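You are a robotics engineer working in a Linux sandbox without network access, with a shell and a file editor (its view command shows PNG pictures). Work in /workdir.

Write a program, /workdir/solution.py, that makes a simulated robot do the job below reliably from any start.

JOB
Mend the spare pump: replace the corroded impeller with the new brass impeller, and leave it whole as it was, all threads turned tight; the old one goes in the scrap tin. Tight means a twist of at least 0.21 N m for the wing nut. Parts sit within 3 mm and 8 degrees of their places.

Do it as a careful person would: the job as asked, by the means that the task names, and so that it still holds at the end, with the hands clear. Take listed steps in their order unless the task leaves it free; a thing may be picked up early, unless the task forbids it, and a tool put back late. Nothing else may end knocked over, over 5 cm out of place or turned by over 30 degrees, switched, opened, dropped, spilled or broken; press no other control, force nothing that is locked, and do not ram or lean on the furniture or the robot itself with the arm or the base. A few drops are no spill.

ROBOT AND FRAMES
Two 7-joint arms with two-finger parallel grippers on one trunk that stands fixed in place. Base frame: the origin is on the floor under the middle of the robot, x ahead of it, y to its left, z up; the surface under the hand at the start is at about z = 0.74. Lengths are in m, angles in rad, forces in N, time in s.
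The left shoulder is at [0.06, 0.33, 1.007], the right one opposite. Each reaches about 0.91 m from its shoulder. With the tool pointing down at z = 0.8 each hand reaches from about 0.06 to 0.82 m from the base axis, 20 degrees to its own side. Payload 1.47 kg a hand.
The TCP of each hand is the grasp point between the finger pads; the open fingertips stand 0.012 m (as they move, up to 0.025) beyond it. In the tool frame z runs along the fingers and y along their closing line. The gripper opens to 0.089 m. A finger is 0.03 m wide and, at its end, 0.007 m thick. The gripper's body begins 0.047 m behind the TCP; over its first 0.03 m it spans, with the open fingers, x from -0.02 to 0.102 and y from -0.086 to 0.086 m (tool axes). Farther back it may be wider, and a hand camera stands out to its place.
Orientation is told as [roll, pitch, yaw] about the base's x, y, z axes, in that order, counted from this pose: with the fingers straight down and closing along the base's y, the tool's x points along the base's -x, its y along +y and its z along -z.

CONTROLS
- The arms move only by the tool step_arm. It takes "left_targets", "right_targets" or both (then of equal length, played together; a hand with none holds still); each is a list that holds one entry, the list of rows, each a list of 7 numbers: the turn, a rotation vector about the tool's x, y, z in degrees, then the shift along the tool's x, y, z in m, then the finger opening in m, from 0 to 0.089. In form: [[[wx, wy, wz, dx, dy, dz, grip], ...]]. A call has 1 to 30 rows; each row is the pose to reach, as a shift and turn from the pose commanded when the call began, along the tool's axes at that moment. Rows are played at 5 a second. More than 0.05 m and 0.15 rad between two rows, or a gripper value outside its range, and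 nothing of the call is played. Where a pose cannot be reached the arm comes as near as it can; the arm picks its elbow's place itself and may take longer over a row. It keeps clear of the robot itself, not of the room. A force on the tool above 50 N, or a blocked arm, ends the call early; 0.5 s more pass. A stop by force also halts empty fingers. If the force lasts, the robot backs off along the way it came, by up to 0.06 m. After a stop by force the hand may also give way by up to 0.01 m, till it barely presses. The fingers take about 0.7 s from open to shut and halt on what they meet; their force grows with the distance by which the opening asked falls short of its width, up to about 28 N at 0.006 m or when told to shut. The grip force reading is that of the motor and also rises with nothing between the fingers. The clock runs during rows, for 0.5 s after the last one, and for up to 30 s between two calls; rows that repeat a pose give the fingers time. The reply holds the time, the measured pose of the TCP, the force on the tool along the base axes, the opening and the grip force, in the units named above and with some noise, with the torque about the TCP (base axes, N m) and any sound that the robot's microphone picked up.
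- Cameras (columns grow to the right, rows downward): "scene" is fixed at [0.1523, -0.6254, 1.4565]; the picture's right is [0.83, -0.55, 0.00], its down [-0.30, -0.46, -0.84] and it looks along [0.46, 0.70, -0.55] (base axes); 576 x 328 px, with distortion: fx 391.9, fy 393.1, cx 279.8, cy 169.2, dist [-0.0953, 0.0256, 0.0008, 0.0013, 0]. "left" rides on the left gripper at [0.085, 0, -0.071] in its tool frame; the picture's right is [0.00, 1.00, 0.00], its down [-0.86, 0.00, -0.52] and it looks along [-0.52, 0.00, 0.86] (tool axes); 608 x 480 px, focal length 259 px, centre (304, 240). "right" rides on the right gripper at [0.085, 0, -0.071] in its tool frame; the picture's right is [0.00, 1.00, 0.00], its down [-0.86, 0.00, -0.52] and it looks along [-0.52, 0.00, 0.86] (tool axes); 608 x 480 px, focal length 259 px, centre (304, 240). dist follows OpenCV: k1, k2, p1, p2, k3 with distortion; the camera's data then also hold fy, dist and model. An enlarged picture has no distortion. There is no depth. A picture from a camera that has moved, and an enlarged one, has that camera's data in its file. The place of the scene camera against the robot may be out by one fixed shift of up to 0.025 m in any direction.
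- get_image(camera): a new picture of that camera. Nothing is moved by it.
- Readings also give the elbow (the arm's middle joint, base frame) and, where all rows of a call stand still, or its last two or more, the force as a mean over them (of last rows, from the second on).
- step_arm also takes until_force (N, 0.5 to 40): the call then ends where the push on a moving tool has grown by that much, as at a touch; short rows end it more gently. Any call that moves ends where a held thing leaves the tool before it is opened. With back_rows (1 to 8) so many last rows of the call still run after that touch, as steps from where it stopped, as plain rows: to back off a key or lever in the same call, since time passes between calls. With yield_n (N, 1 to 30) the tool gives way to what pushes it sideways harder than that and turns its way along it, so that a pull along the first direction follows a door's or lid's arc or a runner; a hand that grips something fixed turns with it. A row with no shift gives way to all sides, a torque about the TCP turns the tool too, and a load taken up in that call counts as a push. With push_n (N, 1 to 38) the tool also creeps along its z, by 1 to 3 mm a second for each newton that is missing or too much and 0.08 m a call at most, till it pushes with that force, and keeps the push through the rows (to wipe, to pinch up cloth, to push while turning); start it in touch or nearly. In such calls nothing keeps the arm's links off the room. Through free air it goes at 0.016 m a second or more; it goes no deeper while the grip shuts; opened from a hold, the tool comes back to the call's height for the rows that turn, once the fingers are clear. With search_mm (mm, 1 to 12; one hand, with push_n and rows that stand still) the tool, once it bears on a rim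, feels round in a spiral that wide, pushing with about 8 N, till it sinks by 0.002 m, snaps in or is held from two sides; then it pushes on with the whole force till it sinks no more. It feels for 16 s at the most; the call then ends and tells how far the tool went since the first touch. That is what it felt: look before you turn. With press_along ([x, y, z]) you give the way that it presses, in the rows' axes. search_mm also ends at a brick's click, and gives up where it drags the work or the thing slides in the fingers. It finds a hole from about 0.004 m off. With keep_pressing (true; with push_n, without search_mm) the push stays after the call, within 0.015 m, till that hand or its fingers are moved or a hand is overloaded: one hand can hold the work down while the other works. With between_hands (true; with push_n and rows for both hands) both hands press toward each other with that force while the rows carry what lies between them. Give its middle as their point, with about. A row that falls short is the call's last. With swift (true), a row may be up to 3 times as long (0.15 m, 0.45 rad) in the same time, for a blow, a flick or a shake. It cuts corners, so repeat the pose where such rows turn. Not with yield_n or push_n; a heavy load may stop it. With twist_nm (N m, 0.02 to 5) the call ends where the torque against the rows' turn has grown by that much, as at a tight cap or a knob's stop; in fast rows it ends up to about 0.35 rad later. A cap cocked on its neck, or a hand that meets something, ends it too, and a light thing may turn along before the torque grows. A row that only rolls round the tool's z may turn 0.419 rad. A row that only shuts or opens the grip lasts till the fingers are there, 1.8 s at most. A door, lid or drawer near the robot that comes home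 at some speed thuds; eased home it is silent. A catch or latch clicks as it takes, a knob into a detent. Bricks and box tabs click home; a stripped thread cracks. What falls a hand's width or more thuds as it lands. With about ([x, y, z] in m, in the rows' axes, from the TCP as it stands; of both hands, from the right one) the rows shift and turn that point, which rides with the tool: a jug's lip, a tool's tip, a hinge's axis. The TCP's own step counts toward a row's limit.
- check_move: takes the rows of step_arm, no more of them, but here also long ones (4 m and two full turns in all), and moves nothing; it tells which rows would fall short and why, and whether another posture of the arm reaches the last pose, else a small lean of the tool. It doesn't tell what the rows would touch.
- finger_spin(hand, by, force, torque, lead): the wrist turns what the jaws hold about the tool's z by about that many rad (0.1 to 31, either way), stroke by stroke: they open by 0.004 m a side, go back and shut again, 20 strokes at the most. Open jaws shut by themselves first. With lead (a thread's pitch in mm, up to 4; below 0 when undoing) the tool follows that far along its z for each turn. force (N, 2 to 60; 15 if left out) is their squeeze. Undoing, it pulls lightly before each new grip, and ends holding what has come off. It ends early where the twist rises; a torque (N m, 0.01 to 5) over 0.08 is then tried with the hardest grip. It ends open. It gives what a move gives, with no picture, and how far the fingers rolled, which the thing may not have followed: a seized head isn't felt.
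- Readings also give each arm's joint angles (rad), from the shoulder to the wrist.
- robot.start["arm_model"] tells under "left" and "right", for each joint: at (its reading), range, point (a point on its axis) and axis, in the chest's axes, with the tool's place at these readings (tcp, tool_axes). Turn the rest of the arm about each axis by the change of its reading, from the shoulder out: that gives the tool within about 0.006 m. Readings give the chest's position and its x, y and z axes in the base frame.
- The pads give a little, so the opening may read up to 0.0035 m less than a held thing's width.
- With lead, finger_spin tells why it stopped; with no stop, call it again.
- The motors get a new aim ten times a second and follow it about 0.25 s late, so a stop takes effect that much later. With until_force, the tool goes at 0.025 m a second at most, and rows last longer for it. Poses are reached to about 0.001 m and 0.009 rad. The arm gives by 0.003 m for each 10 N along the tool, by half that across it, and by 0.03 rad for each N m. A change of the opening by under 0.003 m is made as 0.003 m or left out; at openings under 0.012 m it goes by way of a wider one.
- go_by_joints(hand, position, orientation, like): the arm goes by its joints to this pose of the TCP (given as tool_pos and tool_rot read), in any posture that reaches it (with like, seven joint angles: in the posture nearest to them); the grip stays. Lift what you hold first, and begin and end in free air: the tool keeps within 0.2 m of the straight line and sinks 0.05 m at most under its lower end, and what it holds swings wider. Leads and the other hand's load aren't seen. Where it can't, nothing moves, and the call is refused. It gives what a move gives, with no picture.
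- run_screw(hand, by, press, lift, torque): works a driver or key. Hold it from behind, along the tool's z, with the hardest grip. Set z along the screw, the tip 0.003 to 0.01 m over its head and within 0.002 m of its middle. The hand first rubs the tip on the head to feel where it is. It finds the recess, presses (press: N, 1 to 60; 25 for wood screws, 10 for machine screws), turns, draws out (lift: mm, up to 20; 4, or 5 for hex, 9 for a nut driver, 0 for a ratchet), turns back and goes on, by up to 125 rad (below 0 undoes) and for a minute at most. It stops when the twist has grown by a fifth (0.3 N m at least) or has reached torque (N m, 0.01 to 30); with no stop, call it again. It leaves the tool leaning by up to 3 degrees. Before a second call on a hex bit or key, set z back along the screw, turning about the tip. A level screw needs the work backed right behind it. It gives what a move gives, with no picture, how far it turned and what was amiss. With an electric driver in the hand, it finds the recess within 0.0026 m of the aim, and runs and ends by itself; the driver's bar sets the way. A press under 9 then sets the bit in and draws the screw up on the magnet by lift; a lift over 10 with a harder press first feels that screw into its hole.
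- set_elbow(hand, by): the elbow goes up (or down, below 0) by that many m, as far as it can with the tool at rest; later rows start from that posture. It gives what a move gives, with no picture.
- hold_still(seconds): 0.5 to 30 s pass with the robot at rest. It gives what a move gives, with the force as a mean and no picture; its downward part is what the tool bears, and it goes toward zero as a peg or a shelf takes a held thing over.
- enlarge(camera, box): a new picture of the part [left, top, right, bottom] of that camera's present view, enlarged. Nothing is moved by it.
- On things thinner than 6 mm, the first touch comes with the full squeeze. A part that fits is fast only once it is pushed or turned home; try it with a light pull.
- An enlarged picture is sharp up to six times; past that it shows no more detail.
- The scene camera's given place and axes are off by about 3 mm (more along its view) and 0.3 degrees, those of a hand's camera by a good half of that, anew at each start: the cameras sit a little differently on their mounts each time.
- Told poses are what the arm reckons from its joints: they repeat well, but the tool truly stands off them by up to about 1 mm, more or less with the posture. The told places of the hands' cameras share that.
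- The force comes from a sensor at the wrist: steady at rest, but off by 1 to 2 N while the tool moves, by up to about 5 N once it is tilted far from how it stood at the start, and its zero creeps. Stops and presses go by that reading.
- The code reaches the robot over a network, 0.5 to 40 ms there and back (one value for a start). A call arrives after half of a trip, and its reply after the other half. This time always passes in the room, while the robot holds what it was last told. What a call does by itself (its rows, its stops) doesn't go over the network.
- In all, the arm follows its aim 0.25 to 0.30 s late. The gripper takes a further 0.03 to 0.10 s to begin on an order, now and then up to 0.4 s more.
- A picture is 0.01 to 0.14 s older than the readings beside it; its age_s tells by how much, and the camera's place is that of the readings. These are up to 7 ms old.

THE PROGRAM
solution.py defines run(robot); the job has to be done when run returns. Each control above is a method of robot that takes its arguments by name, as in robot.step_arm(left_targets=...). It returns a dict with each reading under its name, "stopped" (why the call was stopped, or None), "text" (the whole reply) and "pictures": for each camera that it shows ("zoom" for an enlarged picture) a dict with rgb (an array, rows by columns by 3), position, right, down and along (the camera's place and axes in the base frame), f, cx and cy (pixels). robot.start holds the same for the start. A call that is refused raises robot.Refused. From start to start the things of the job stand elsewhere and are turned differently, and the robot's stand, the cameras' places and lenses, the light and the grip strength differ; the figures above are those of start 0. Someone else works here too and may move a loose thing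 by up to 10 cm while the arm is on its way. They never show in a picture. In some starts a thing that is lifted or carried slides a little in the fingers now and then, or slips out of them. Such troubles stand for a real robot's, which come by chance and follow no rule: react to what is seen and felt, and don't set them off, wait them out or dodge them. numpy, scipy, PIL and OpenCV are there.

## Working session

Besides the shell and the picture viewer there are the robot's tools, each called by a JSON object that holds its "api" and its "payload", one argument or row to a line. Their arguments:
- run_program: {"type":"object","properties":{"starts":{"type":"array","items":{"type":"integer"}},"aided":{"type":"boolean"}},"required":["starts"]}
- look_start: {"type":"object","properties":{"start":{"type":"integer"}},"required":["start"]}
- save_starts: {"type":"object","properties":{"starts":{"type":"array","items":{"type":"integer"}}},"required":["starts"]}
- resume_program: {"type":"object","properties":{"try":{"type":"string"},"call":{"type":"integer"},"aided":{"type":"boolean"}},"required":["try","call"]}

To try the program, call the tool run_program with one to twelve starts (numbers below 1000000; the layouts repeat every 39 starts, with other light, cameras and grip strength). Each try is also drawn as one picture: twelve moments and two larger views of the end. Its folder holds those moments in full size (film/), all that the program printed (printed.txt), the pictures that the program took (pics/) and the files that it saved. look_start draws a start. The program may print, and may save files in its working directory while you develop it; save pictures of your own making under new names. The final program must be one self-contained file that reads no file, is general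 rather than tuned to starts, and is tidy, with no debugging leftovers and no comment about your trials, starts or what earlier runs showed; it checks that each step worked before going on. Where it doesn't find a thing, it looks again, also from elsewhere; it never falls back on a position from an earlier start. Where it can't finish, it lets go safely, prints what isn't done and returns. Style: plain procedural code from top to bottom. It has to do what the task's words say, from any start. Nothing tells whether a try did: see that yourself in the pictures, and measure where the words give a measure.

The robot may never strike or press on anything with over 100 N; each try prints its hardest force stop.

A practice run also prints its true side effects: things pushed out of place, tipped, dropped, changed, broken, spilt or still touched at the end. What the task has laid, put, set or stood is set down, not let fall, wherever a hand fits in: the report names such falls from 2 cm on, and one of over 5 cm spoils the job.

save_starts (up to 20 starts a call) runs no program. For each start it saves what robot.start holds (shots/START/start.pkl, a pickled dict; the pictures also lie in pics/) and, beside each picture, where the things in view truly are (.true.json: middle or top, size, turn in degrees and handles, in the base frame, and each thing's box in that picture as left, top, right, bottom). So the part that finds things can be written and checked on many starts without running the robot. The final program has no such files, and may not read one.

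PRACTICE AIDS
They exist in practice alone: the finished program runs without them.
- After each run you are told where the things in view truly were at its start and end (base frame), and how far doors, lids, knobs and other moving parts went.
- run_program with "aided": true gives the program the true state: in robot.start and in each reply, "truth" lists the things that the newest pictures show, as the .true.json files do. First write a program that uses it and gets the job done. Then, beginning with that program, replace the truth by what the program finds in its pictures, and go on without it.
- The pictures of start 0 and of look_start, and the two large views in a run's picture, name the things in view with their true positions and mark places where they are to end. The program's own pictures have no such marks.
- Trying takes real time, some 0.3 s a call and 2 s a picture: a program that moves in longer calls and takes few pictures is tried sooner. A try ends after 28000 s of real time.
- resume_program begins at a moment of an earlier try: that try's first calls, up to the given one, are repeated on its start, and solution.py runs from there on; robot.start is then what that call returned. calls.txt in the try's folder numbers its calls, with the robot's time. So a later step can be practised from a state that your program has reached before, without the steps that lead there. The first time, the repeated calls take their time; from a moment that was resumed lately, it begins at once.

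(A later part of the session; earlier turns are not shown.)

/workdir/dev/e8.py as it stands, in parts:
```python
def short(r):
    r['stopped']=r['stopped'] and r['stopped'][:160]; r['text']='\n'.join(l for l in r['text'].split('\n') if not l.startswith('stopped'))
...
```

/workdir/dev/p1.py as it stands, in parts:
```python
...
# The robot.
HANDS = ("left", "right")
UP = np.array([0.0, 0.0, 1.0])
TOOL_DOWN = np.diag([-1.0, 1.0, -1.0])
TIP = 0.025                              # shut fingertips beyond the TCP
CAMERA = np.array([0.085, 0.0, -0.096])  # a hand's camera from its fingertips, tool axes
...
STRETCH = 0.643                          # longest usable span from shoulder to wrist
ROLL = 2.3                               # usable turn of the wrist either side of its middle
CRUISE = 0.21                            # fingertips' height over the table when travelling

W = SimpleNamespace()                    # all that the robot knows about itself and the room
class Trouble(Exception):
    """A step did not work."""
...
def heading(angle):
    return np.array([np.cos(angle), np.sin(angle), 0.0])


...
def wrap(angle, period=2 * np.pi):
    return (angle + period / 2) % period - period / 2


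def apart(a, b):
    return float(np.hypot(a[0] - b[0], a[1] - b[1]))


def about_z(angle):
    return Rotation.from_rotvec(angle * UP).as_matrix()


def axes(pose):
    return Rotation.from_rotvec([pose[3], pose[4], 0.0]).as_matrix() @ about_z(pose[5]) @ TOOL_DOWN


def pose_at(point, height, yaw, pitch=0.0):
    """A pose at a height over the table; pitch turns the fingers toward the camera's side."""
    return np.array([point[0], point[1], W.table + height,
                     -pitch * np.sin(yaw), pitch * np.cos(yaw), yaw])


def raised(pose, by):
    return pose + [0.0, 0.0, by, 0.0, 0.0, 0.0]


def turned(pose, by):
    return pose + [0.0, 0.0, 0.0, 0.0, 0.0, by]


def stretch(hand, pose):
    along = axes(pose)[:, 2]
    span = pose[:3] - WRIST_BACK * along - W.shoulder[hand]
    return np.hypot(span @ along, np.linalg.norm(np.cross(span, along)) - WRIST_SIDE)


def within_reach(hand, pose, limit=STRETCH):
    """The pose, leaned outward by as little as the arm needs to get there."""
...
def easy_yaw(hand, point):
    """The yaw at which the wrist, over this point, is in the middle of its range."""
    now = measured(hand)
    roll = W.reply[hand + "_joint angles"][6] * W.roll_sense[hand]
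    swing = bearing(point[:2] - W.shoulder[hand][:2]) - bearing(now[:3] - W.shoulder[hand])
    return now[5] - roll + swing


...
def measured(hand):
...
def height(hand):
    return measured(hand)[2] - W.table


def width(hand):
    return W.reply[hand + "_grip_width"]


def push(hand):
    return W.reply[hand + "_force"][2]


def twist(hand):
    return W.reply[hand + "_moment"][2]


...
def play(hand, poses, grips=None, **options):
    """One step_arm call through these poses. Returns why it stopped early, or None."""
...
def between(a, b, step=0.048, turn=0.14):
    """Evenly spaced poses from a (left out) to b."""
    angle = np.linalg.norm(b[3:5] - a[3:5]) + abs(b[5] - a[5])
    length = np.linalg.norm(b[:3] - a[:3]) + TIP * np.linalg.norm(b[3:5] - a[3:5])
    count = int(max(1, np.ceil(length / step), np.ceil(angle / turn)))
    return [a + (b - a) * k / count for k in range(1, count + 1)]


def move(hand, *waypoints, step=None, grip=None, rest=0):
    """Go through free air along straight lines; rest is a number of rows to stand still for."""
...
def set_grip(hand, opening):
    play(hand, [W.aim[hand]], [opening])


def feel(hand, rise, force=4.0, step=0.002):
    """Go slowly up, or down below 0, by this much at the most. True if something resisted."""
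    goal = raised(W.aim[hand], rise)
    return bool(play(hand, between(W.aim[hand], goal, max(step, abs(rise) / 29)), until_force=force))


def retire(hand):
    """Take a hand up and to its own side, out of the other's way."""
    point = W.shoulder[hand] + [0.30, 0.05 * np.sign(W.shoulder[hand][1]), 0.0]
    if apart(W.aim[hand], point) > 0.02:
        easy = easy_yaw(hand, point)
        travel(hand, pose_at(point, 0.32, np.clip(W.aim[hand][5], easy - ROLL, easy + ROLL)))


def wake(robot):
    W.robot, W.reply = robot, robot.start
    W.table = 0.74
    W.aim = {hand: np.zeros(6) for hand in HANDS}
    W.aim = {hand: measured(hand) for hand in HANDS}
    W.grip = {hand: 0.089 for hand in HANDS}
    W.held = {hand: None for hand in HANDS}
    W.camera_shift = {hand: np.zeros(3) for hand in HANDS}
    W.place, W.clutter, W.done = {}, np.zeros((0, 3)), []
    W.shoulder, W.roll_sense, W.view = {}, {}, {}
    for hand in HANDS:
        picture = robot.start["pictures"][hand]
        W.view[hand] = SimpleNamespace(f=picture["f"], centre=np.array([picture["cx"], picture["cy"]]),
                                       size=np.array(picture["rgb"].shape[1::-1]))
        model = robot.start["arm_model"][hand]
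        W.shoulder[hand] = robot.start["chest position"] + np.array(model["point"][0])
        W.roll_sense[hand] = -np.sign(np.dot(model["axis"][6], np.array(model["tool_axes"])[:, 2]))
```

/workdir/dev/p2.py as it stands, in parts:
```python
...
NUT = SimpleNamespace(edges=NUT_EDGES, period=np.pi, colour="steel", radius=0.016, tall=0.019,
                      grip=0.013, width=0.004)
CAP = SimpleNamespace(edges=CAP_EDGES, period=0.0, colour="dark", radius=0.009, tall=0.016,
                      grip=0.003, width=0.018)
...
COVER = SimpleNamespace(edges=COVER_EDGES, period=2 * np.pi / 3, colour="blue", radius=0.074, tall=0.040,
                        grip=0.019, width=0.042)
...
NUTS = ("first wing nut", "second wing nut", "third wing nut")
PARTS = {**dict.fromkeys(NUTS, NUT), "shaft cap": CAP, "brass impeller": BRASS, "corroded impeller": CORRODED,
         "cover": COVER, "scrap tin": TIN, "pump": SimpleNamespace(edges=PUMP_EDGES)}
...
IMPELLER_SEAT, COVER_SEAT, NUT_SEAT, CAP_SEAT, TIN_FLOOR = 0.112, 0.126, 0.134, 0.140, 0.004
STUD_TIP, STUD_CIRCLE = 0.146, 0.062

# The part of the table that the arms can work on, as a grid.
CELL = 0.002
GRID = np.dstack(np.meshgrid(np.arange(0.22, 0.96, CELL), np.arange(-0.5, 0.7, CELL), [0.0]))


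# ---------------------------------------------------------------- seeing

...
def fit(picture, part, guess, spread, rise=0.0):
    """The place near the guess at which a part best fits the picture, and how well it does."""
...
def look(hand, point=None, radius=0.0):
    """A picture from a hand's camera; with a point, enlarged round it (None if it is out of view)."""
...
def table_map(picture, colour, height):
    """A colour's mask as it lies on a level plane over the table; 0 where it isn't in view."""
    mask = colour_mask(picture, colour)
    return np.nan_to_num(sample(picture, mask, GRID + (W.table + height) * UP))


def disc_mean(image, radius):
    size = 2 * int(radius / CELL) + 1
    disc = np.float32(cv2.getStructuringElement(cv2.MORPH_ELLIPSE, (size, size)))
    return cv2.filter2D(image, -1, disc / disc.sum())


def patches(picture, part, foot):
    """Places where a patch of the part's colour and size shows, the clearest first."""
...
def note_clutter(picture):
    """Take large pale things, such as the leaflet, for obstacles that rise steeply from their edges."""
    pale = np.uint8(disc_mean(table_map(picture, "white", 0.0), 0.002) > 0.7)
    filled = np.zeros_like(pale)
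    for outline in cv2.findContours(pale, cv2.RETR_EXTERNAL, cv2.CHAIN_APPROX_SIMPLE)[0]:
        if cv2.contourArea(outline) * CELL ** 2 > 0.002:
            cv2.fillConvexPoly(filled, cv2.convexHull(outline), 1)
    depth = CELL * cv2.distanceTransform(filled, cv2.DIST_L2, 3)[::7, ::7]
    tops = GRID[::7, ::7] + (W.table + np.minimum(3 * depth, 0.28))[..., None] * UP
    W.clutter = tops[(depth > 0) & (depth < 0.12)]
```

View /tmp/m.png

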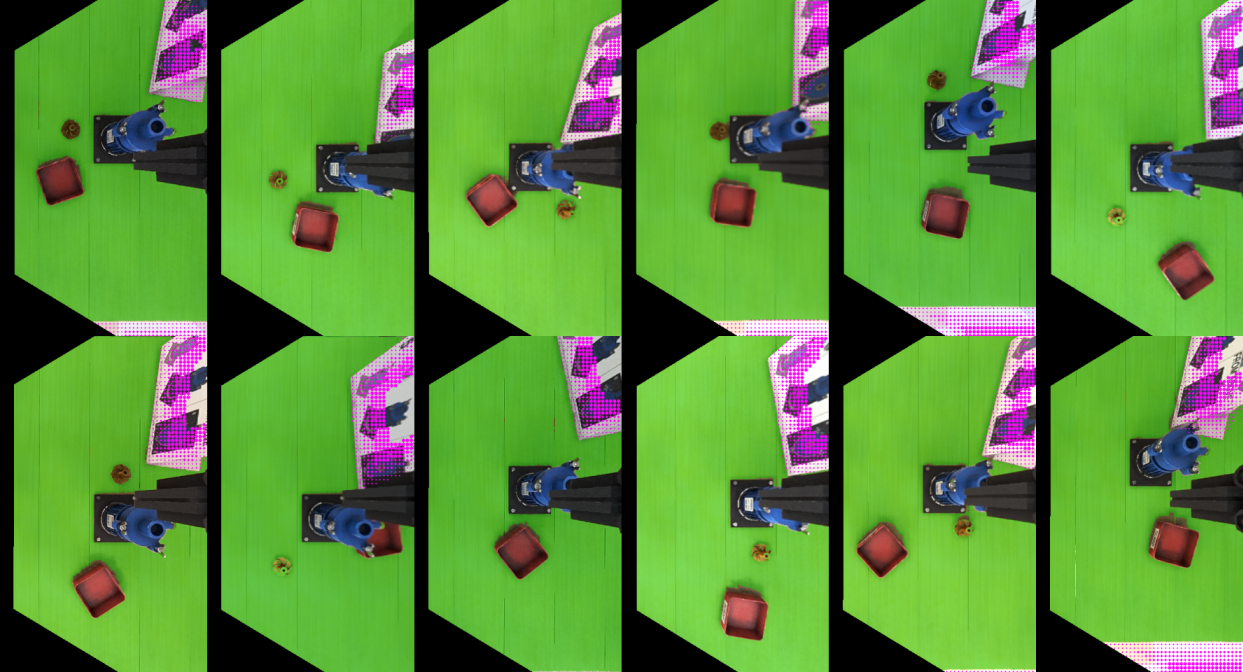

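```bash
cd /workdir; python3 - <<'E'
s=open('dev/p1.py').read()
a=s.index("def feel("); b=s.index("def retire(")
s=s[:a]+'''def feel(hand, goal, force=4.0, step=0.002):
    """Go slowly to a pose. True if something resisted with that force on the way."""
    step = max(step, np.linalg.norm(goal[:3] - W.aim[hand][:3]) / 25)
    return bool(play(hand, between(W.aim[hand], goal, step), until_force=force))


def over(hand, rise):
    """The pose that lies this much over the present one."""
    return within_reach(hand, raised(W.aim[hand], rise))


'''+s[b:]
s=s.replace("W.place, W.clutter, W.done = {}, np.zeros((0, 3)), []","W.place, W.clutter = {}, np.zeros((0, 3))")
open('dev/p1.py','w').write(s)
s=open('dev/p2.py').read()
s=s.replace("np.minimum(3 * depth, 0.28)","np.minimum(3.5 * depth, 0.28)")
open('dev/p2.py','w').write(s)
E
cat > dev/p3.py <<'E'


# ---------------------------------------------------------------- keeping clear

def on_pump(place):
    return place[2] > W.table + 0.09


def obstacles(name=None):
    """The top points of all known things, but for the named part and what it sits on."""
    tops = [W.clutter, [[9.0, 9.0, 0.0]]]
    for other, place in W.place.items():
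        beneath = name and on_pump(W.place[name]) and apart(place, W.place[name]) < 0.13
        if other != name and not beneath and not holder(other):
            tops.append(place[:3] + PARTS[other].edges[::2, :3] @ about_z(place[3]).T)
    return np.vstack(tops)


def clearance(pose, opening, tops):
    """The gap between the hand, taken as a few boxes, and the nearest of these points."""
    middle, half_x, half_y, back = np.array([
        [0.0, 0.016, opening / 2 + 0.008, 0.0], [0.0, 0.016, opening / 2 + 0.016, 0.015],
        [0.0, 0.018, opening / 2 + 0.035, 0.04], [0.041, 0.061, 0.086, 0.066], [0.0, 0.05, 0.086, 0.1]]).T
    x, y, z = ((tops - pose[:3]) @ axes(pose)).T[..., None]
    gaps = np.array([abs(x - middle) - half_x, abs(y) - half_y, z + back])
    return np.min(np.linalg.norm(np.maximum(gaps, 0), axis=0) + np.minimum(gaps.max(axis=0), 0))


def best_pose(hand, poses, opening, tops):
    """The clearest and easiest of these poses, and by how much even that one falls short."""
    easy = easy_yaw(hand, poses[0])
    rated = []
    for pose in poses:
        pose[5] = easy + wrap(pose[5] - easy)
        room = clearance(pose, opening, tops)
        fault = (max(0, 0.004 - room) + max(0, stretch(hand, pose) - STRETCH)
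                 + 0.1 * max(0, abs(pose[5] - easy) - ROLL))
        effort = 0.05 * np.linalg.norm(pose[3:5]) + 0.002 * abs(pose[5] - W.aim[hand][5]) + 0.001 * abs(pose[5] - easy)
        rated.append((100 * fault + effort - min(room, 0.025), fault, pose))
    _, fault, pose = min(rated, key=lambda entry: entry[0])
    return pose, fault


def grip_pose(hand, name, place, pitches):
    """The best pose in which to hold a part that stands at this place, and its fault."""
    part = PARTS[name]
    yaws = place[3] + np.array([0.0, np.pi]) if part is NUT else W.aim[hand][5] + ROUND
    poses = [pose_at(place, place[2] - W.table + part.grip + 0.015 * abs(np.sin(pitch)), yaw, pitch)
             for yaw in yaws for pitch in pitches]
    return best_pose(hand, poses, part.width + SLACK, obstacles(name))


# ---------------------------------------------------------------- finding things

def hover(hand, point, level=CRUISE, yaws=None, radius=0.0):
    """Bring a hand's camera straight over a point."""
    retire(OTHER[hand])
    poses = []
    for yaw in W.aim[hand][5] + ROUND if yaws is None else yaws:
        for pitch in (0.0, 0.1, 0.2, 0.35):
            pose = pose_at(point, level, yaw, pitch)
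            pose[:2] -= (axes(pose) @ (CAMERA - [0.35 * radius, 0.0, 0.0]))[:2]
            poses.append(pose)
    pose, _ = best_pose(hand, poses, 0.04, obstacles())
    travel(hand, within_reach(hand, pose), grip=0.0)


def sight(hand, name, guess, spread=0.012, rise=0.0):
    """The part's place as an enlarged picture shows it near the guess, or None."""
    part = PARTS[name]
    picture = look(hand, guess[:3] + part.tall / 2 * UP, part.radius + spread)
    if picture is None:
        return None
    place, score = fit(picture, part, guess, spread, rise)
    return place if score > 0.27 else None


def spot(hand, name, picture, foot=0.0):
    """The part's place if it shows in this picture of the table, or None."""
    part, last = PARTS[name], W.place.get(name)
    guesses = [guess for guess in patches(picture, part, foot)
               if not any(apart(guess, place) < 0.01 for other, place in W.place.items()
                          if other != name and not holder(other) and not on_pump(place))]
    if last is not None:
        guesses = sorted((guess + [0, 0, 0, last[3]] for guess in guesses), key=lambda guess: apart(guess, last))
    for guess in guesses[:4]:
        place = sight(hand, name, guess, 0.008 + 0.3 * part.radius)
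        if place is not None:
            return place
    return None


def search(hand, name, foot=0.0):
    """Look for a part from here, and then from all over the table."""
    for view in (None, *VIEWS):
        if view is not None:
            hand = "left" if view[1] > -0.1 else "right"
            hover(hand, view, 0.3)
        place = spot(hand, name, look(hand), foot)
        if place is not None:
            return place
    raise Trouble(f"the {name} is nowhere to be seen")


def find(hand, name):
    """Measure a part's place from straight above; look round for it if it has gone."""
    for _ in range(3):
        hover(hand, W.place[name], radius=PARTS[name].radius)
        place = sight(hand, name, W.place[name])
        if place is not None:
            W.place[name] = place
            return place
        W.place[name] = search(hand, name)
    raise Trouble(f"the {name} can't be made out")


def free_spot(hand, name, wish):
    """The bare piece of table nearest to the wish that has room for the part and the fingers."""
    radius = PARTS[name].radius
    hover(hand, wish)
    bare = np.uint8(disc_mean(table_map(look(hand), "wood", 0.0), 0.004) > 0.55)
    good = CELL * cv2.distanceTransform(bare, cv2.DIST_L2, 5) > radius + 0.028
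    good &= np.linalg.norm(GRID[..., :2] - W.place["pump"][:2], axis=-1) > 0.16 + radius / 2
    good &= (GRID[..., 0] < W.place["pump"][0] - 0.06) & (GRID[..., 0] > 0.33)
    for other, place in W.place.items():
        if other not in (name, "pump") and not on_pump(place):
            good &= np.linalg.norm(GRID[..., :2] - place[:2], axis=-1) > radius + PARTS[other].radius + 0.028
    if not good.any():
        raise Trouble(f"there is no room for the {name}")
    points = GRID[good]
    point = points[np.argmin(np.linalg.norm(points[:, :2] - wish[:2], axis=1))]
    return np.array([point[0], point[1], W.table, W.place[name][3]])


def probe(hand, point, expected, yaw=None):
    """The height over the table at which the shut fingertips meet something at this point."""
    pose = pose_at(point, expected + 0.025, W.aim[hand][5] if yaw is None else yaw)
    travel(hand, within_reach(hand, pose), grip=0.0)
    touched = feel(hand, raised(W.aim[hand], -0.04), 3.5)
    found = height(hand) if touched else -1.0
    move(hand, over(hand, 0.02))
    return found


# ---------------------------------------------------------------- handling

def holder(name):
    return next((hand for hand in HANDS if W.held[hand] and W.held[hand].name == name), None)


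def grasp(hand, name, pose):
    """Go down round a part and shut the fingers on it."""
    part, place = PARTS[name], W.place[name]
    above = within_reach(hand, raised(pose, part.tall - part.grip + 0.01))
    travel(hand, above, grip=part.width + SLACK, exact=True)
    seen = sight(hand, name, place, 0.008)
    if seen is None or apart(seen, place) > 0.006:
        raise Trouble(f"the {name} is no longer where it was seen")
    if not feel(hand, pose, step=0.003):
        set_grip(hand, 0.0)
        if abs(width(hand) - part.width) < 0.003:
            return
        set_grip(hand, part.width + SLACK)
    move(hand, above)
    raise Trouble(f"the fingers missed the {name}")


def lift(hand, name, pitch, force):
    """Take the gripped part up. False if it is held fast."""
    place, pose = W.place[name], W.aim[hand]
    W.held[hand] = SimpleNamespace(name=name, pitch=pitch, turn=place[3] - pose[5],
                                   rise=PARTS[name].grip + 0.015 * abs(np.sin(pitch)))
    if feel(hand, over(hand, 0.045 if on_pump(place) else 0.015), force, 0.003):
        W.held[hand] = None
        return False
    return True


def pitch_of(pose):
    return float(pose[3:5] @ heading(pose[5] + np.pi / 2)[:2])


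def pick(hand, name, pitches=(0.0,)):
    """Find a part, grip it and lift it."""
    place = find(hand, name)
    pose, fault = grip_pose(hand, name, place, pitches)
    if fault > 0:
        raise Trouble(f"the {hand} hand can't get at the {name}")
    grasp(hand, name, pose)
    if not lift(hand, name, pitch_of(pose), 25.0):
        release(hand, name)
        raise Trouble(f"the {name} is stuck")


def release(hand, name):
    """Open the fingers and take them up clear of the part."""
    part = PARTS[name]
    W.held[hand] = None
    set_grip(hand, part.width + SLACK)
    move(hand, over(hand, part.tall - part.grip + 0.015))


def set_down(hand, place):
    """Stand the held part at this place."""
    held = W.held[hand]
    pose, fault = grip_pose(hand, held.name, np.r_[place[:3], W.aim[hand][5]], [held.pitch])
    if fault > 0:
        raise Trouble(f"the {hand} hand can't get the {held.name} to its place")
    travel(hand, raised(pose, 0.03))
    if not feel(hand, raised(pose, -0.012)) or measured(hand)[2] > pose[2] + 0.018:
        raise Trouble(f"the {held.name} found no footing")
    W.place[held.name] = np.r_[place[:3], pose[5] + held.turn]
    release(hand, held.name)


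def park(hand, wish=None):
    """Stand the held part on a bare piece of the table."""
    if wish is None:
        wish = W.place["pump"][:2] + [-0.17, 0.12] if hand == "left" else MIDDLE
    name = W.held[hand].name
    W.place[name][2] = W.table
    set_down(hand, free_spot(hand, name, wish))


def carrier(name, *places):
    """The hand, and its pitch, that can best hold a part at all of these places."""
    for pitch in PITCHES:
        for hand in HANDS:
            if all(grip_pose(hand, name, place, [pitch])[1] == 0 for place in places):
                return hand, pitch
    return None, None


def fetch(name):
    """Have a part in the left hand, upright; move it nearer first if need be."""
    if holder(name) == "right":
        park("right")
    if holder(name) and W.held["left"].pitch:
        park("left")
    if holder(name):
        return
    hand, pitch = ("left", 0.0) if grip_pose("left", name, W.place[name], [0.0])[1] == 0 \
        else carrier(name, W.place[name])
    if hand is None:
        hand, pitch = min(HANDS, key=lambda one: apart(W.shoulder[one], W.place[name])), 0.0
    pick(hand, name, [pitch])
    fetch(name)
E
cat > dev/p4.py <<'E'


# ---------------------------------------------------------------- wing nuts

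def stud(name):
    pump = W.place["pump"]
    return W.studs.setdefault(name, pump[:3] + STUD_CIRCLE * heading(pump[3] + NUTS.index(name) * 2 * np.pi / 3))


def stroke(axis, yaw, rise, **options):
    """Turn the left hand round an upright axis to this yaw, rising as it goes."""
    start = W.aim["left"]
    count = int(np.ceil(abs(yaw - start[5]) / 0.4)) or 1
    poses = []
    for share in np.arange(1, count + 1) / count:
        angle = share * (yaw - start[5])
        pose = turned(raised(start, share * rise), angle)
        pose[:2] = axis[:2] + about_z(angle)[:2, :2] @ (start[:2] - axis[:2])
        poses.append(pose)
    return play("left", poses, **options)


def regrip(axis, turn, rise):
    """Let go of the wings, swing round them by half a turn and grip them again."""
    start = raised(W.aim["left"], rise)
    centred = np.r_[axis[:2], start[2:]]
    swing = [turned(centred, turn * k / 8) for k in range(1, 9)]
    play("left", [start, start, *swing, swing[-1]], [0.0, *[WING_ROOM] * 9, 0.0])
    if abs(width("left") - NUT.width) > 0.003:
        release("left", NUTS[0])
        raise Trouble("the fingers missed a wing nut's wings")


def unscrew(name):
    """Turn a wing nut off its stud, half a turn at a time, and lift it."""
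    place = find("left", name)
    axis = stud(name)
    last = easy_yaw("left", axis) + np.pi / 2
    pose = within_reach("left", pose_at(axis, STUD_TIP + 0.008, last - (last - place[3]) % np.pi))
    pose[2] = place[2] + NUT.grip
    grasp("left", name, pose)
    for _ in range(24):
        before, rest = measured("left"), push("left")
        turn = last - W.aim["left"][5]
        stroke(axis, last, 0.003)
        after = measured("left")
        if after[2] - before[2] > 0.002 and push("left") - rest > -2.0:
            W.place[name][3] = last
            pulled = W.aim["left"]
            if lift("left", name, 0.0, 8.0):
                return
            move("left", pulled)
        if turn > 3.0:
            axis[:2] += 0.4 * ((before + after)[:2] / 2 - axis[:2])
        W.place[name][2] += PITCH * turn / (2 * np.pi)
        regrip(axis, -np.pi, PITCH * turn / (2 * np.pi) - 0.003)
    release("left", name)
    raise Trouble(f"the {name} does not come off")


def is_fast(pull):
    """Whether the gripped part stays put under a light pull."""
    start = W.aim["left"]
    play("left", [raised(start, pull)] * 3)
    fast = push("left") - W.free_push < -1.5
    play("left", [start])
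    return fast


def tighten(axis):
    """Turn on in small steps. True once the twist is well over what is asked."""
    for step in range(16):
        start = W.aim["left"]
        play("left", [turned(start, -0.05)] * 3)
        if abs(twist("left") - W.free_twist) > 1.8 * TIGHT:
            return True
        if step >= 7 and abs(twist("left") - W.free_twist) < 0.1:
            break
    return False


def screw_on(name):
    """Set a wing nut on its stud, start it on the thread and turn it down tight."""
    axis = stud(name)
    easy = easy_yaw("left", axis)
    fetch(name)
    if not insert(axis, [easy + np.pi / 2], NUT_SEAT + 0.006, STUD_TIP, 6.0):
        park("left")
        raise Trouble(f"the {name} does not go on its stud")
    for attempt in range(4):
        stroke(axis, easy - np.pi / 2, -0.0015)
        if is_fast(0.0035):
            break
        if attempt == 3:
            move("left", over("left", 0.03))
            park("left")
            raise Trouble(f"the {name} does not take the thread")
        stroke(axis, easy + np.pi / 2, 0.0015)
    W.held["left"] = None
    W.place[name] = np.array([axis[0], axis[1], W.table + NUT_SEAT, 0.0])
    level = W.table + NUT_SEAT + 0.0055 + NUT.grip
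    for _ in range(24):
        if W.aim["left"][5] < easy - 0.8:
            regrip(axis, np.pi, level - W.aim["left"][2])
        start = W.aim["left"][5]
        stopped = stroke(axis, easy - np.pi / 2, -0.001, twist_nm=0.12)
        level = max(level - PITCH * (start - W.aim["left"][5]) / (2 * np.pi), W.table + NUT_SEAT + NUT.grip)
        if stopped and tighten(axis):
            W.place[name][3] = measured("left")[5]
            release("left", name)
            if probe("left", axis, NUT_SEAT + NUT.tall) > NUT_SEAT + NUT.tall + 0.002:
                raise Trouble(f"the {name} jammed before it was down")
            return
    release("left", name)
    raise Trouble(f"the {name} does not come tight")


# ---------------------------------------------------------------- the job

def insert(point, yaws, home, clear, force):
    """Lower the held part over a point and feel for the way in. True once its foot is at home."""
    rise = W.held["left"].rise
    for yaw in yaws:
        above = within_reach("left", pose_at(point, clear + rise + 0.008, yaw))
        goal = within_reach("left", pose_at(point, clear + rise, yaw))
        goal[2] = W.table + home + rise - 0.006
        travel("left", above, exact=True)
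        W.free_push, W.free_twist = push("left"), twist("left")
        feel("left", goal)
        if height("left") - rise > home + 0.0025:
            play("left", [W.aim["left"]] * 2, push_n=force, search_mm=5)
        if height("left") - rise < home + 0.0025:
            return True
        feel("left", np.r_[W.aim["left"][:2], above[2:]], 15.0, 0.004)
    return False


def matching_yaws(name, nudges):
    """The tool's yaws that line the held part up with the pump."""
    period = 2 * np.pi if name == "cover" else PARTS[name].period
    yaw = W.place["pump"][3] - W.held["left"].turn
    easy = easy_yaw("left", W.place["pump"])
    yaw = easy + wrap(yaw - easy, period)
    if abs(yaw - easy) > ROLL + 0.4:
        yaw = easy + wrap(yaw - easy, PARTS[name].period)
    return [yaw + nudge for nudge in nudges]


def leave_seated(name, seat, offset=0.0):
    """Let go of a part in the pump and feel whether its top is as low as it should be."""
    pump = W.place["pump"]
    W.place[name] = np.array([pump[0], pump[1], W.table + seat, W.aim["left"][5] + W.held["left"].turn])
    release("left", name)
    top = probe("left", pump[:3] + offset * heading(W.aim["left"][5]), seat + PARTS[name].tall)
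    if abs(top - seat - PARTS[name].tall) > 0.002:
        raise Trouble(f"the {name} does not sit home")


def survey():
    """Find the pump, the brass impeller and the tin; feel the pump's height; true up the camera."""
    retire("right")
    view = pose_at((0.56, 0.12), 0.42, 0.0)
    easy = easy_yaw("left", view)
    view[5] = easy + np.clip(wrap(-easy), -ROLL, ROLL)
    travel("left", view, grip=0.0)
    picture = look("left")
    note_clutter(picture)
    wanted = {"cover": COVER_SEAT, "brass impeller": 0.0, "scrap tin": 0.0}
    places = {name: spot("left", name, picture, foot) for name, foot in wanted.items()}
    for name, foot in wanted.items():
        W.place[name] = search("left", name, foot) if places[name] is None else places[name]
    easy = easy_yaw("left", W.place["cover"])
    tools, seen = [], []
    for yaw in (easy - np.pi / 2, easy + np.pi / 2):
        hover("left", W.place["cover"], yaws=[yaw], radius=COVER.radius)
        tools.append(axes(measured("left")))
        seen.append(sight("left", "cover", W.place["cover"], 0.015, 0.009))
        if seen[-1] is None:
            raise Trouble("the pump can't be made out")
    pump = np.mean(seen, axis=0)
    top = probe("left", pump[:3] + 0.008 * heading(W.aim["left"][5]), COVER_SEAT + COVER.tall)
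    if top < 0:
        raise Trouble("the pump isn't where it was seen")
    W.table += top - COVER_SEAT - COVER.tall
    sums = np.vstack([np.c_[-tool, np.eye(3)[:, :2]] for tool in tools])
    solved = np.linalg.lstsq(sums, np.concatenate([place[:3] - (W.table + COVER_SEAT) * UP for place in seen]),
                             rcond=None)[0]
    W.camera_shift["left"] += solved[:3]
    W.place["pump"] = np.array([solved[3], solved[4], W.table, pump[3]])
    for name in ("brass impeller", "scrap tin"):
        W.place[name][2] = W.table
    for name, seat in (("cover", COVER_SEAT), ("shaft cap", CAP_SEAT), ("corroded impeller", IMPELLER_SEAT)):
        W.place[name] = W.place["pump"] + [0.0, 0.0, seat, 0.0]
    W.studs = {}
    for name in NUTS:
        W.place[name] = np.r_[stud(name)[:2], W.table + NUT_SEAT, 0.0]


def take_off(name):
    """Take a part off the pump and stand it on the table."""
    if name in NUTS and on_pump(W.place[name]) and not holder(name):
        unscrew(name)
    fetch(name)
    park("left")


def scrap(name):
    """Stand the old impeller in the tin, with whichever hand reaches that."""
    def in_tin():
        return W.place["scrap tin"] + [0.0, 0.0, TIN_FLOOR, 0.0]

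    hand = holder(name)
    if on_pump(W.place[name]) and not hand:
        hand = "left"
        pick(hand, name)
        W.place[name][2] = W.table
    if hand and grip_pose(hand, name, in_tin(), [W.held[hand].pitch])[1] > 0:
        park(hand, MIDDLE)
    if not holder(name):
        hand, pitch = carrier(name, W.place[name], in_tin())
        if hand is None:
            fetch(name)
            park("left", MIDDLE)
            raise Trouble("no hand reaches the tin")
        pick(hand, name, [pitch])
    find(hand, "scrap tin")
    set_down(hand, in_tin())
    if apart(find(hand, name), W.place["scrap tin"]) > 0.04:
        raise Trouble(f"the {name} is not in the tin")


def fit_impeller(name):
    fetch(name)
    if not insert(W.place["pump"], matching_yaws(name, (0.0, 0.17, -0.17, 0.35, -0.35, 0.52)),
                  IMPELLER_SEAT, CAP_SEAT + 0.012, 10.0):
        park("left")
        raise Trouble(f"the {name} does not go on the shaft")
    leave_seated(name, IMPELLER_SEAT, 0.02)


def fit_cap(name):
    fetch(name)
    if not insert(W.place["pump"], [easy_yaw("left", W.place["pump"])], CAP_SEAT + 0.0015, CAP_SEAT + 0.012, 8.0):
        park("left")
        raise Trouble(f"the {name} does not go on the shaft")
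    for force in (16.0, 26.0):
        feel("left", raised(W.aim["left"], -0.012), force, 0.001)
        W.aim["left"][2] = measured("left")[2]
        if is_fast(0.002):
            leave_seated(name, CAP_SEAT)
            return
    move("left", over("left", 0.03))
    park("left")
    raise Trouble(f"the {name} does not snap on")


def fit_cover(name):
    fetch(name)
    if not insert(W.place["pump"], matching_yaws(name, (0.0, 0.025, -0.025)), COVER_SEAT, CAP_SEAT + CAP.tall, 10.0):
        park("left")
        raise Trouble(f"the {name} does not go over the studs")
    leave_seated(name, COVER_SEAT, 0.008)


def insist(step, *arguments):
    """Do a step, and try it again a few times if it goes wrong."""
    for tries_left in range(5, -1, -1):
        try:
            return step(*arguments)
        except (Trouble, W.robot.Refused) as trouble:
            print(f"{trouble}; " + ("trying again" if tries_left else "giving up"))
            if not tries_left:
                raise


def run(robot):
    wake(robot)
    steps = [("find the pump, the brass impeller and the tin", survey)]
    steps += [(f"take off the {name}", take_off, name) for name in (*NUTS, "cover", "shaft cap")]
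    steps += [("put the corroded impeller in the tin", scrap, "corroded impeller"),
              ("fit the brass impeller", fit_impeller, "brass impeller"),
              ("fit the shaft cap", fit_cap, "shaft cap"),
              ("fit the cover", fit_cover, "cover")]
    steps += [(f"tighten the {name}", screw_on, name) for name in NUTS]
    try:
        while steps:
            insist(*steps[0][1:])
            steps.pop(0)
        print("The pump is mended.")
    except (Trouble, robot.Refused):
        print("Not done: " + "; ".join(step[0] for step in steps))
    for hand in HANDS:
        try:
            if W.held[hand]:
                insist(park, hand)
            retire(hand)
        except (Trouble, robot.Refused) as trouble:
            print(f"The {hand} hand is not clear: {trouble}")
E
python3 - <<'E'
s=open('/workdir/dev/p2.py').read()
s=s.replace('''STUD_TIP, STUD_CIRCLE = 0.146, 0.062
''','''STUD_TIP, STUD_CIRCLE, PITCH = 0.146, 0.062, 0.001
TIGHT = 0.21                             # N m
SLACK = 0.014                            # how much wider than a part the fingers open
WING_ROOM = 0.04                         # the opening that clears a wing nut's wings
''')
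s=s.replace('''np.arange(-0.5, 0.7, CELL), [0.0]))
''','''np.arange(-0.5, 0.7, CELL), [0.0]))
MIDDLE = np.array([0.45, 0.0])           # where both hands reach with ease
VIEWS = ((0.5, 0.25), (0.74, 0.25), (0.72, 0.0), (0.45, 0.0), (0.45, 0.45), (0.62, -0.2))
''')
open('/workdir/dev/p2.py','w').write(s)
s=open('/workdir/dev/p1.py').read()
s=s.replace('''HANDS = ("left", "right")
''','''HANDS = ("left", "right")
OTHER = {"left": "right", "right": "left"}
''').replace('''CRUISE = 0.21 ''','''ROUND = np.radians(np.arange(0, 360, 15))
PITCHES = (0.0, 0.12, -0.12, 0.24, -0.24, 0.36, 0.48)
CRUISE = 0.21 ''')
open('/workdir/dev/p1.py','w').write(s)
E
cat > dev/trace.py <<'E'


# ======== dev tracing (not part of the final program)
import traceback as _tb, functools as _ft
_T = SimpleNamespace(f=open('trace.txt', 'w', buffering=1), n=0, pics=0, truth=None, depth=0)
def _log(*a): print(' ' * _T.depth, *a, file=_T.f)
def _fmt(v):
    if isinstance(v, np.ndarray): return '[' + ' '.join('%.4f' % x for x in v.ravel()[:8]) + ']'
    if isinstance(v, float): return '%.4f' % v
    if isinstance(v, (list, tuple)): return '(' + ','.join(_fmt(x) for x in v[:6]) + ')'
    if isinstance(v, (dict, SimpleNamespace)): return '.'
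    return str(v)
class _Robot:
    def __init__(s, r): s.r = r; s.start = r.start; s.Refused = r.Refused
    def __getattr__(s, name):
        def call(**kw):
            _T.n += 1
            try: r = getattr(s.r, name)(**kw)
            except s.r.Refused as e:
                _log('#%d REFUSED' % _T.n, name, str(e)[:300]); raise
            if name == 'step_arm':
                h = 'left' if 'left_targets' in kw else 'right'
                old = W.reply; W.reply = r; m = measured(h); W.reply = old
                snd = [l for l in r['text'].splitlines() if l.startswith('heard')]
                _log('#%d t%.0f %s n%d' % (_T.n, r['time'], h[0], len(kw[h + '_targets'][0])), {k: v for k, v in kw.items() if 'targets' not in k} or '',
                     'p %.4f %.4f %.4f l %.3f %.3f y %.3f' % tuple(m), 'F %.1f %.1f %.1f' % tuple(r[h + '_force']), 'Mz %.2f' % r[h + '_moment'][2],
                     'w %.4f q7 %.2f' % (r[h + '_grip_width'], r[h + '_joint angles'][6]), (r['stopped'] or '')[:110], *snd)
            else:
                _T.pics += 1; _T.truth = r.get('truth'); _log('#%d' % _T.n, name, kw)
            return r
        return call
def _near(place, part):
    key = {'steel': 'wing', 'dark': 'cap', 'brass': 'brass', 'green': 'corroded', 'blue': 'cover', 'red': 'tin'}[part.colour]
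    c = [t for t in _T.truth or [] if key in t['name'] and 'centre' in t]
    if not c: return ''
    t = min(c, key=lambda t: apart(t['centre'], place))
    return 'TRUE %s foot %.3f yaw %.0f tilt %.0f' % (t['centre'], t['foot_top_z'][0], t['yaw'], t['tilt'])
def _wrap(name):
    f = globals()[name]
    @_ft.wraps(f)
    def g(*a, **k):
        if name != 'fit': _log('>', name, *[_fmt(x) for x in a if not callable(x)], *['%s=%s' % (x, _fmt(y)) for x, y in k.items()])
        _T.depth += 1
        try: r = f(*a, **k)
        except Exception as e:
            _log('!', name, type(e).__name__, e); raise
        finally: _T.depth -= 1
        if name == 'fit': _log('fit', _fmt(r[0]), 'score %.2f' % r[1], _near(r[0], a[1]))
        elif r is not None: _log('<', name, _fmt(r))
        return r
    globals()[name] = g
for _n in ('fit find search free_spot probe grasp lift pick set_down park carrier fetch unscrew is_fast tighten screw_on insert '
           'leave_seated survey take_off scrap fit_impeller fit_cap fit_cover retire_ upright look_round').split():
    if _n in globals(): _wrap(_n)
_insert, _set_down = insert, set_down
def _held(hand):
    if W.held[hand] and 'truth' in W.robot.start:
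        m = measured(hand); look(hand, m[:3], PARTS[W.held[hand].name].radius + 0.01)
        _log('HELD', W.held[hand].name, _fmt(m), 'rise %.4f turn %.3f' % (W.held[hand].rise, W.held[hand].turn), _near(m, PARTS[W.held[hand].name]))
_travel = travel
def travel(hand, pose, grip=None, exact=False):
    _travel(hand, pose, grip, exact)
    if W.held[hand] and pose[2] < W.table + CRUISE - 0.005: _held(hand)
_run = run
def run(robot):
    try: _run(_Robot(robot))
    except Exception:
        _log(_tb.format_exc()); print(_tb.format_exc()[-600:])
    _log('END shift', _fmt(W.camera_shift['left']), 'table %.4f' % W.table)
E
cat > dev/build.sh <<'E'
#!/bin/sh
# build.sh [extra files] -> solution.py
cd /workdir; cat dev/p1.py dev/p2.py dev/p3.py dev/p4.py "$@" > solution.py; python3 -m py_compile solution.py && wc -l solution.py
E
chmod +x dev/build.sh; dev/build.sh dev/trace.py; python3 -m pyflakes solution.py 2>&1 | head
```

```text
1067 solution.py
python3.13: No module named pyflakes
```

{"api": "run_program", "payload": {
  "starts": [0,6,20,23],
  "aided": true
}}

```text
start 0: the program ran to its end; ended at 33 s after 22 calls; force stops 0; side effects: none; picture: runs/015_start0/film.png
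truly, at the start (base frame, m): brass impeller middle [0.506, -0.032, 0.754], turned 52.0 degrees; pump cover middle [0.668, 0.15, 0.886], turned -90.0 degrees; shaft cap middle [0.68, 0.15, 0.888], turned -90.0 degrees; wing nut middle [0.618, 0.15, 0.884], turned -90.0 degrees; wing nut middle [0.711, 0.096, 0.884], turned -90.0 degrees; wing nut middle [0.711, 0.204, 0.884], turned -90.0 degrees; scrap tin top [0.657, -0.209, 0.744], turned -59.0 degrees
truly, at the end (base frame, m): brass impeller middle [0.506, -0.032, 0.754], turned 52.0 degrees; pump cover middle [0.668, 0.15, 0.886], turned -90.0 degrees; shaft cap middle [0.68, 0.15, 0.888], turned -90.0 degrees; wing nut middle [0.618, 0.15, 0.884], turned -90.0 degrees; wing nut middle [0.711, 0.096, 0.884], turned -90.0 degrees; wing nut middle [0.711, 0.204, 0.884], turned -90.0 degrees; corroded impeller middle [0.68, 0.15, 0.866], turned -90.0 degrees; scrap tin top [0.657, -0.209, 0.744], turned -59.0 degrees
the left arm did not get to its pose; trying again
the left arm did not get to its pose; trying again
the left arm did not get to its pose; trying again
the left arm did not get to its pose; trying again
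the left arm did not get to its pose; trying again
the left arm did not get to its pose; giving up
Not done: take off the first wing nut; take off the second wing nut; take off the third wing nut; take off the cover; take off the shaft cap; put the corroded impeller in the tin; fit the brass impeller; fit the shaft cap; fit the cover; tighten the first wing nut; tighten the second wing nut; tighten the third wing nut
The left hand is not clear: the left arm did not get to its pose

start 6: the program ran to its end; ended at 727 s after 390 calls; force stops 0; side effects: none; picture: runs/015_start6/film.png
truly, at the start (base frame, m): brass impeller middle [0.469, 0.058, 0.754], turned 92.0 degrees; pump cover middle [0.668, 0.1, 0.886], turned -90.0 degrees; wing nut middle [0.618, 0.1, 0.884], turned -90.0 degrees; wing nut middle [0.711, 0.046, 0.884], turned -90.0 degrees; wing nut middle [0.711, 0.154, 0.884], turned -90.0 degrees; scrap tin top [0.589, -0.103, 0.744], turned -101.0 degrees; scrap tin middle [0.589, -0.103, 0.757], turned -101.0 degrees
truly, at the end (base frame, m): pump cover middle [0.668, 0.1, 0.886], turned -91.0 degrees; wing nut middle [0.442, 0.152, 0.747], turned 89.0 degrees; wing nut middle [0.452, 0.237, 0.75], turned 84.0 degrees; wing nut middle [0.711, 0.154, 0.884], turned 50.0 degrees; corroded impeller middle [0.59, -0.102, 0.758], turned -156.0 degrees; scrap tin top [0.589, -0.103, 0.744], turned -101.0 degrees
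the left hand can't get at the shaft cap; trying again
the second wing nut slipped out of the fingers; trying again
the left arm did not get to its pose; trying again
the left arm did not get to its pose; trying again
the left arm did not get to its pose; trying again
the left arm did not get to its pose; trying again
the left arm did not get to its pose; giving up
Not done: tighten the second wing nut; tighten the third wing nut
The left hand is not clear: the left arm did not get to its pose

start 20: the program ran to its end; ended at 355 s after 172 calls; force stops 0; side effects: pump cover is still touched; picture: runs/015_start20/film.png
truly, at the start (base frame, m): brass impeller middle [0.485, -0.121, 0.754], turned 133.0 degrees; pump cover middle [0.618, 0.05, 0.886], turned -90.0 degrees; shaft cap middle [0.63, 0.05, 0.888], turned -90.0 degrees; wing nut middle [0.568, 0.05, 0.884], turned -90.0 degrees; wing nut middle [0.661, -0.004, 0.884], turned -90.0 degrees; wing nut middle [0.661, 0.104, 0.884], turned -90.0 degrees; scrap tin top [0.803, -0.005, 0.744], turned 100.0 degrees
truly, at the end (base frame, m): brass impeller middle [0.485, -0.121, 0.754], turned 133.0 degrees; pump cover middle [0.446, 0.086, 0.951], turned -90.0 degrees; shaft cap middle [0.63, 0.05, 0.888], turned -90.0 degrees; wing nut middle [0.405, 0.192, 0.75], turned 88.0 degrees; wing nut middle [0.46, 0.17, 0.75], turned 79.0 degrees; wing nut middle [0.518, 0.186, 0.75], turned 90.0 degrees; corroded impeller middle [0.63, 0.05, 0.866], turned -90.0 degrees; scrap tin top [0.803, -0.005, 0.744], turned 100.0 degrees; scrap tin middle [0.803, -0.005, 0.757], turned 100.0 degrees
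the left hand can't get the cover to its place; trying again
the left hand can't get the cover to its place; trying again
the left hand can't get the cover to its place; trying again
the left hand can't get the cover to its place; trying again
the left hand can't get the cover to its place; trying again
the left hand can't get the cover to its place; giving up
Not done: take off the cover; take off the shaft cap; put the corroded impeller in the tin; fit the brass impeller; fit the shaft cap; fit the cover; tighten the first wing nut; tighten the second wing nut; tighten the third wing nut
the left hand can't get the cover to its place; trying again
the left hand can't get the cover to its place; trying again
the left hand can't get the cover to its place; trying again
the left hand can't get the cover to its place; trying again
the left hand can't get the cover to its place; trying again
the left hand can't get the cover to its place; giving up
The left hand is not clear: the left hand can't get the cover to its place

start 23: the program ran to its end; ended at 160 s after 95 calls; force stops 2, the hardest at 50 N; side effects: none; picture: runs/015_start23/film.png
truly, at the start (base frame, m): brass impeller middle [0.752, 0.165, 0.754], turned -130.0 degrees; pump cover middle [0.618, 0.15, 0.886], turned -90.0 degrees; shaft cap middle [0.63, 0.15, 0.888], turned -90.0 degrees; wing nut middle [0.568, 0.15, 0.884], turned -90.0 degrees; wing nut middle [0.661, 0.096, 0.884], turned -90.0 degrees; wing nut middle [0.661, 0.204, 0.884], turned -90.0 degrees; scrap tin top [0.588, -0.063, 0.744], turned 128.0 degrees
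truly, at the end (base frame, m): brass impeller middle [0.752, 0.165, 0.754], turned -130.0 degrees; pump cover middle [0.618, 0.15, 0.886], turned -90.0 degrees; shaft cap middle [0.63, 0.15, 0.888], turned -90.0 degrees; wing nut middle [0.568, 0.15, 0.884], turned -90.0 degrees; wing nut middle [0.461, 0.271, 0.75], turned 87.0 degrees; wing nut middle [0.661, 0.204, 0.884], turned -91.0 degrees; scrap tin top [0.588, -0.063, 0.744], turned 128.0 degrees
row 1 steps farther than a row can; nothing moved; trying again
the left arm was stopped on its way: stopped in row 2 (left hand): the force on the tool passed its limit at 50 N (the readings are from after the stop); the commanded pose is now the measured one; trying again
row 1 steps farther than a row can; nothing moved; trying again
the left arm was stopped on its way: stopped in row 2 (left hand): the force on the tool passed its limit at 50 N (the readings are from after the stop); the commanded pose is now the measured one; trying again
row 1 steps farther than a row can; nothing moved; trying again
the left arm was stopped on its way: stopped in row 2 (left hand): the held thing left the tool; the commanded pose is now the measured one; giving up
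Not done: take off the second wing nut; take off the third wing nut; take off the cover; take off the shaft cap; put the corroded impeller in the tin; fit the brass impeller; fit the shaft cap; fit the cover; tighten the first wing nut; tighten the second wing nut; tighten the third wing nut
```

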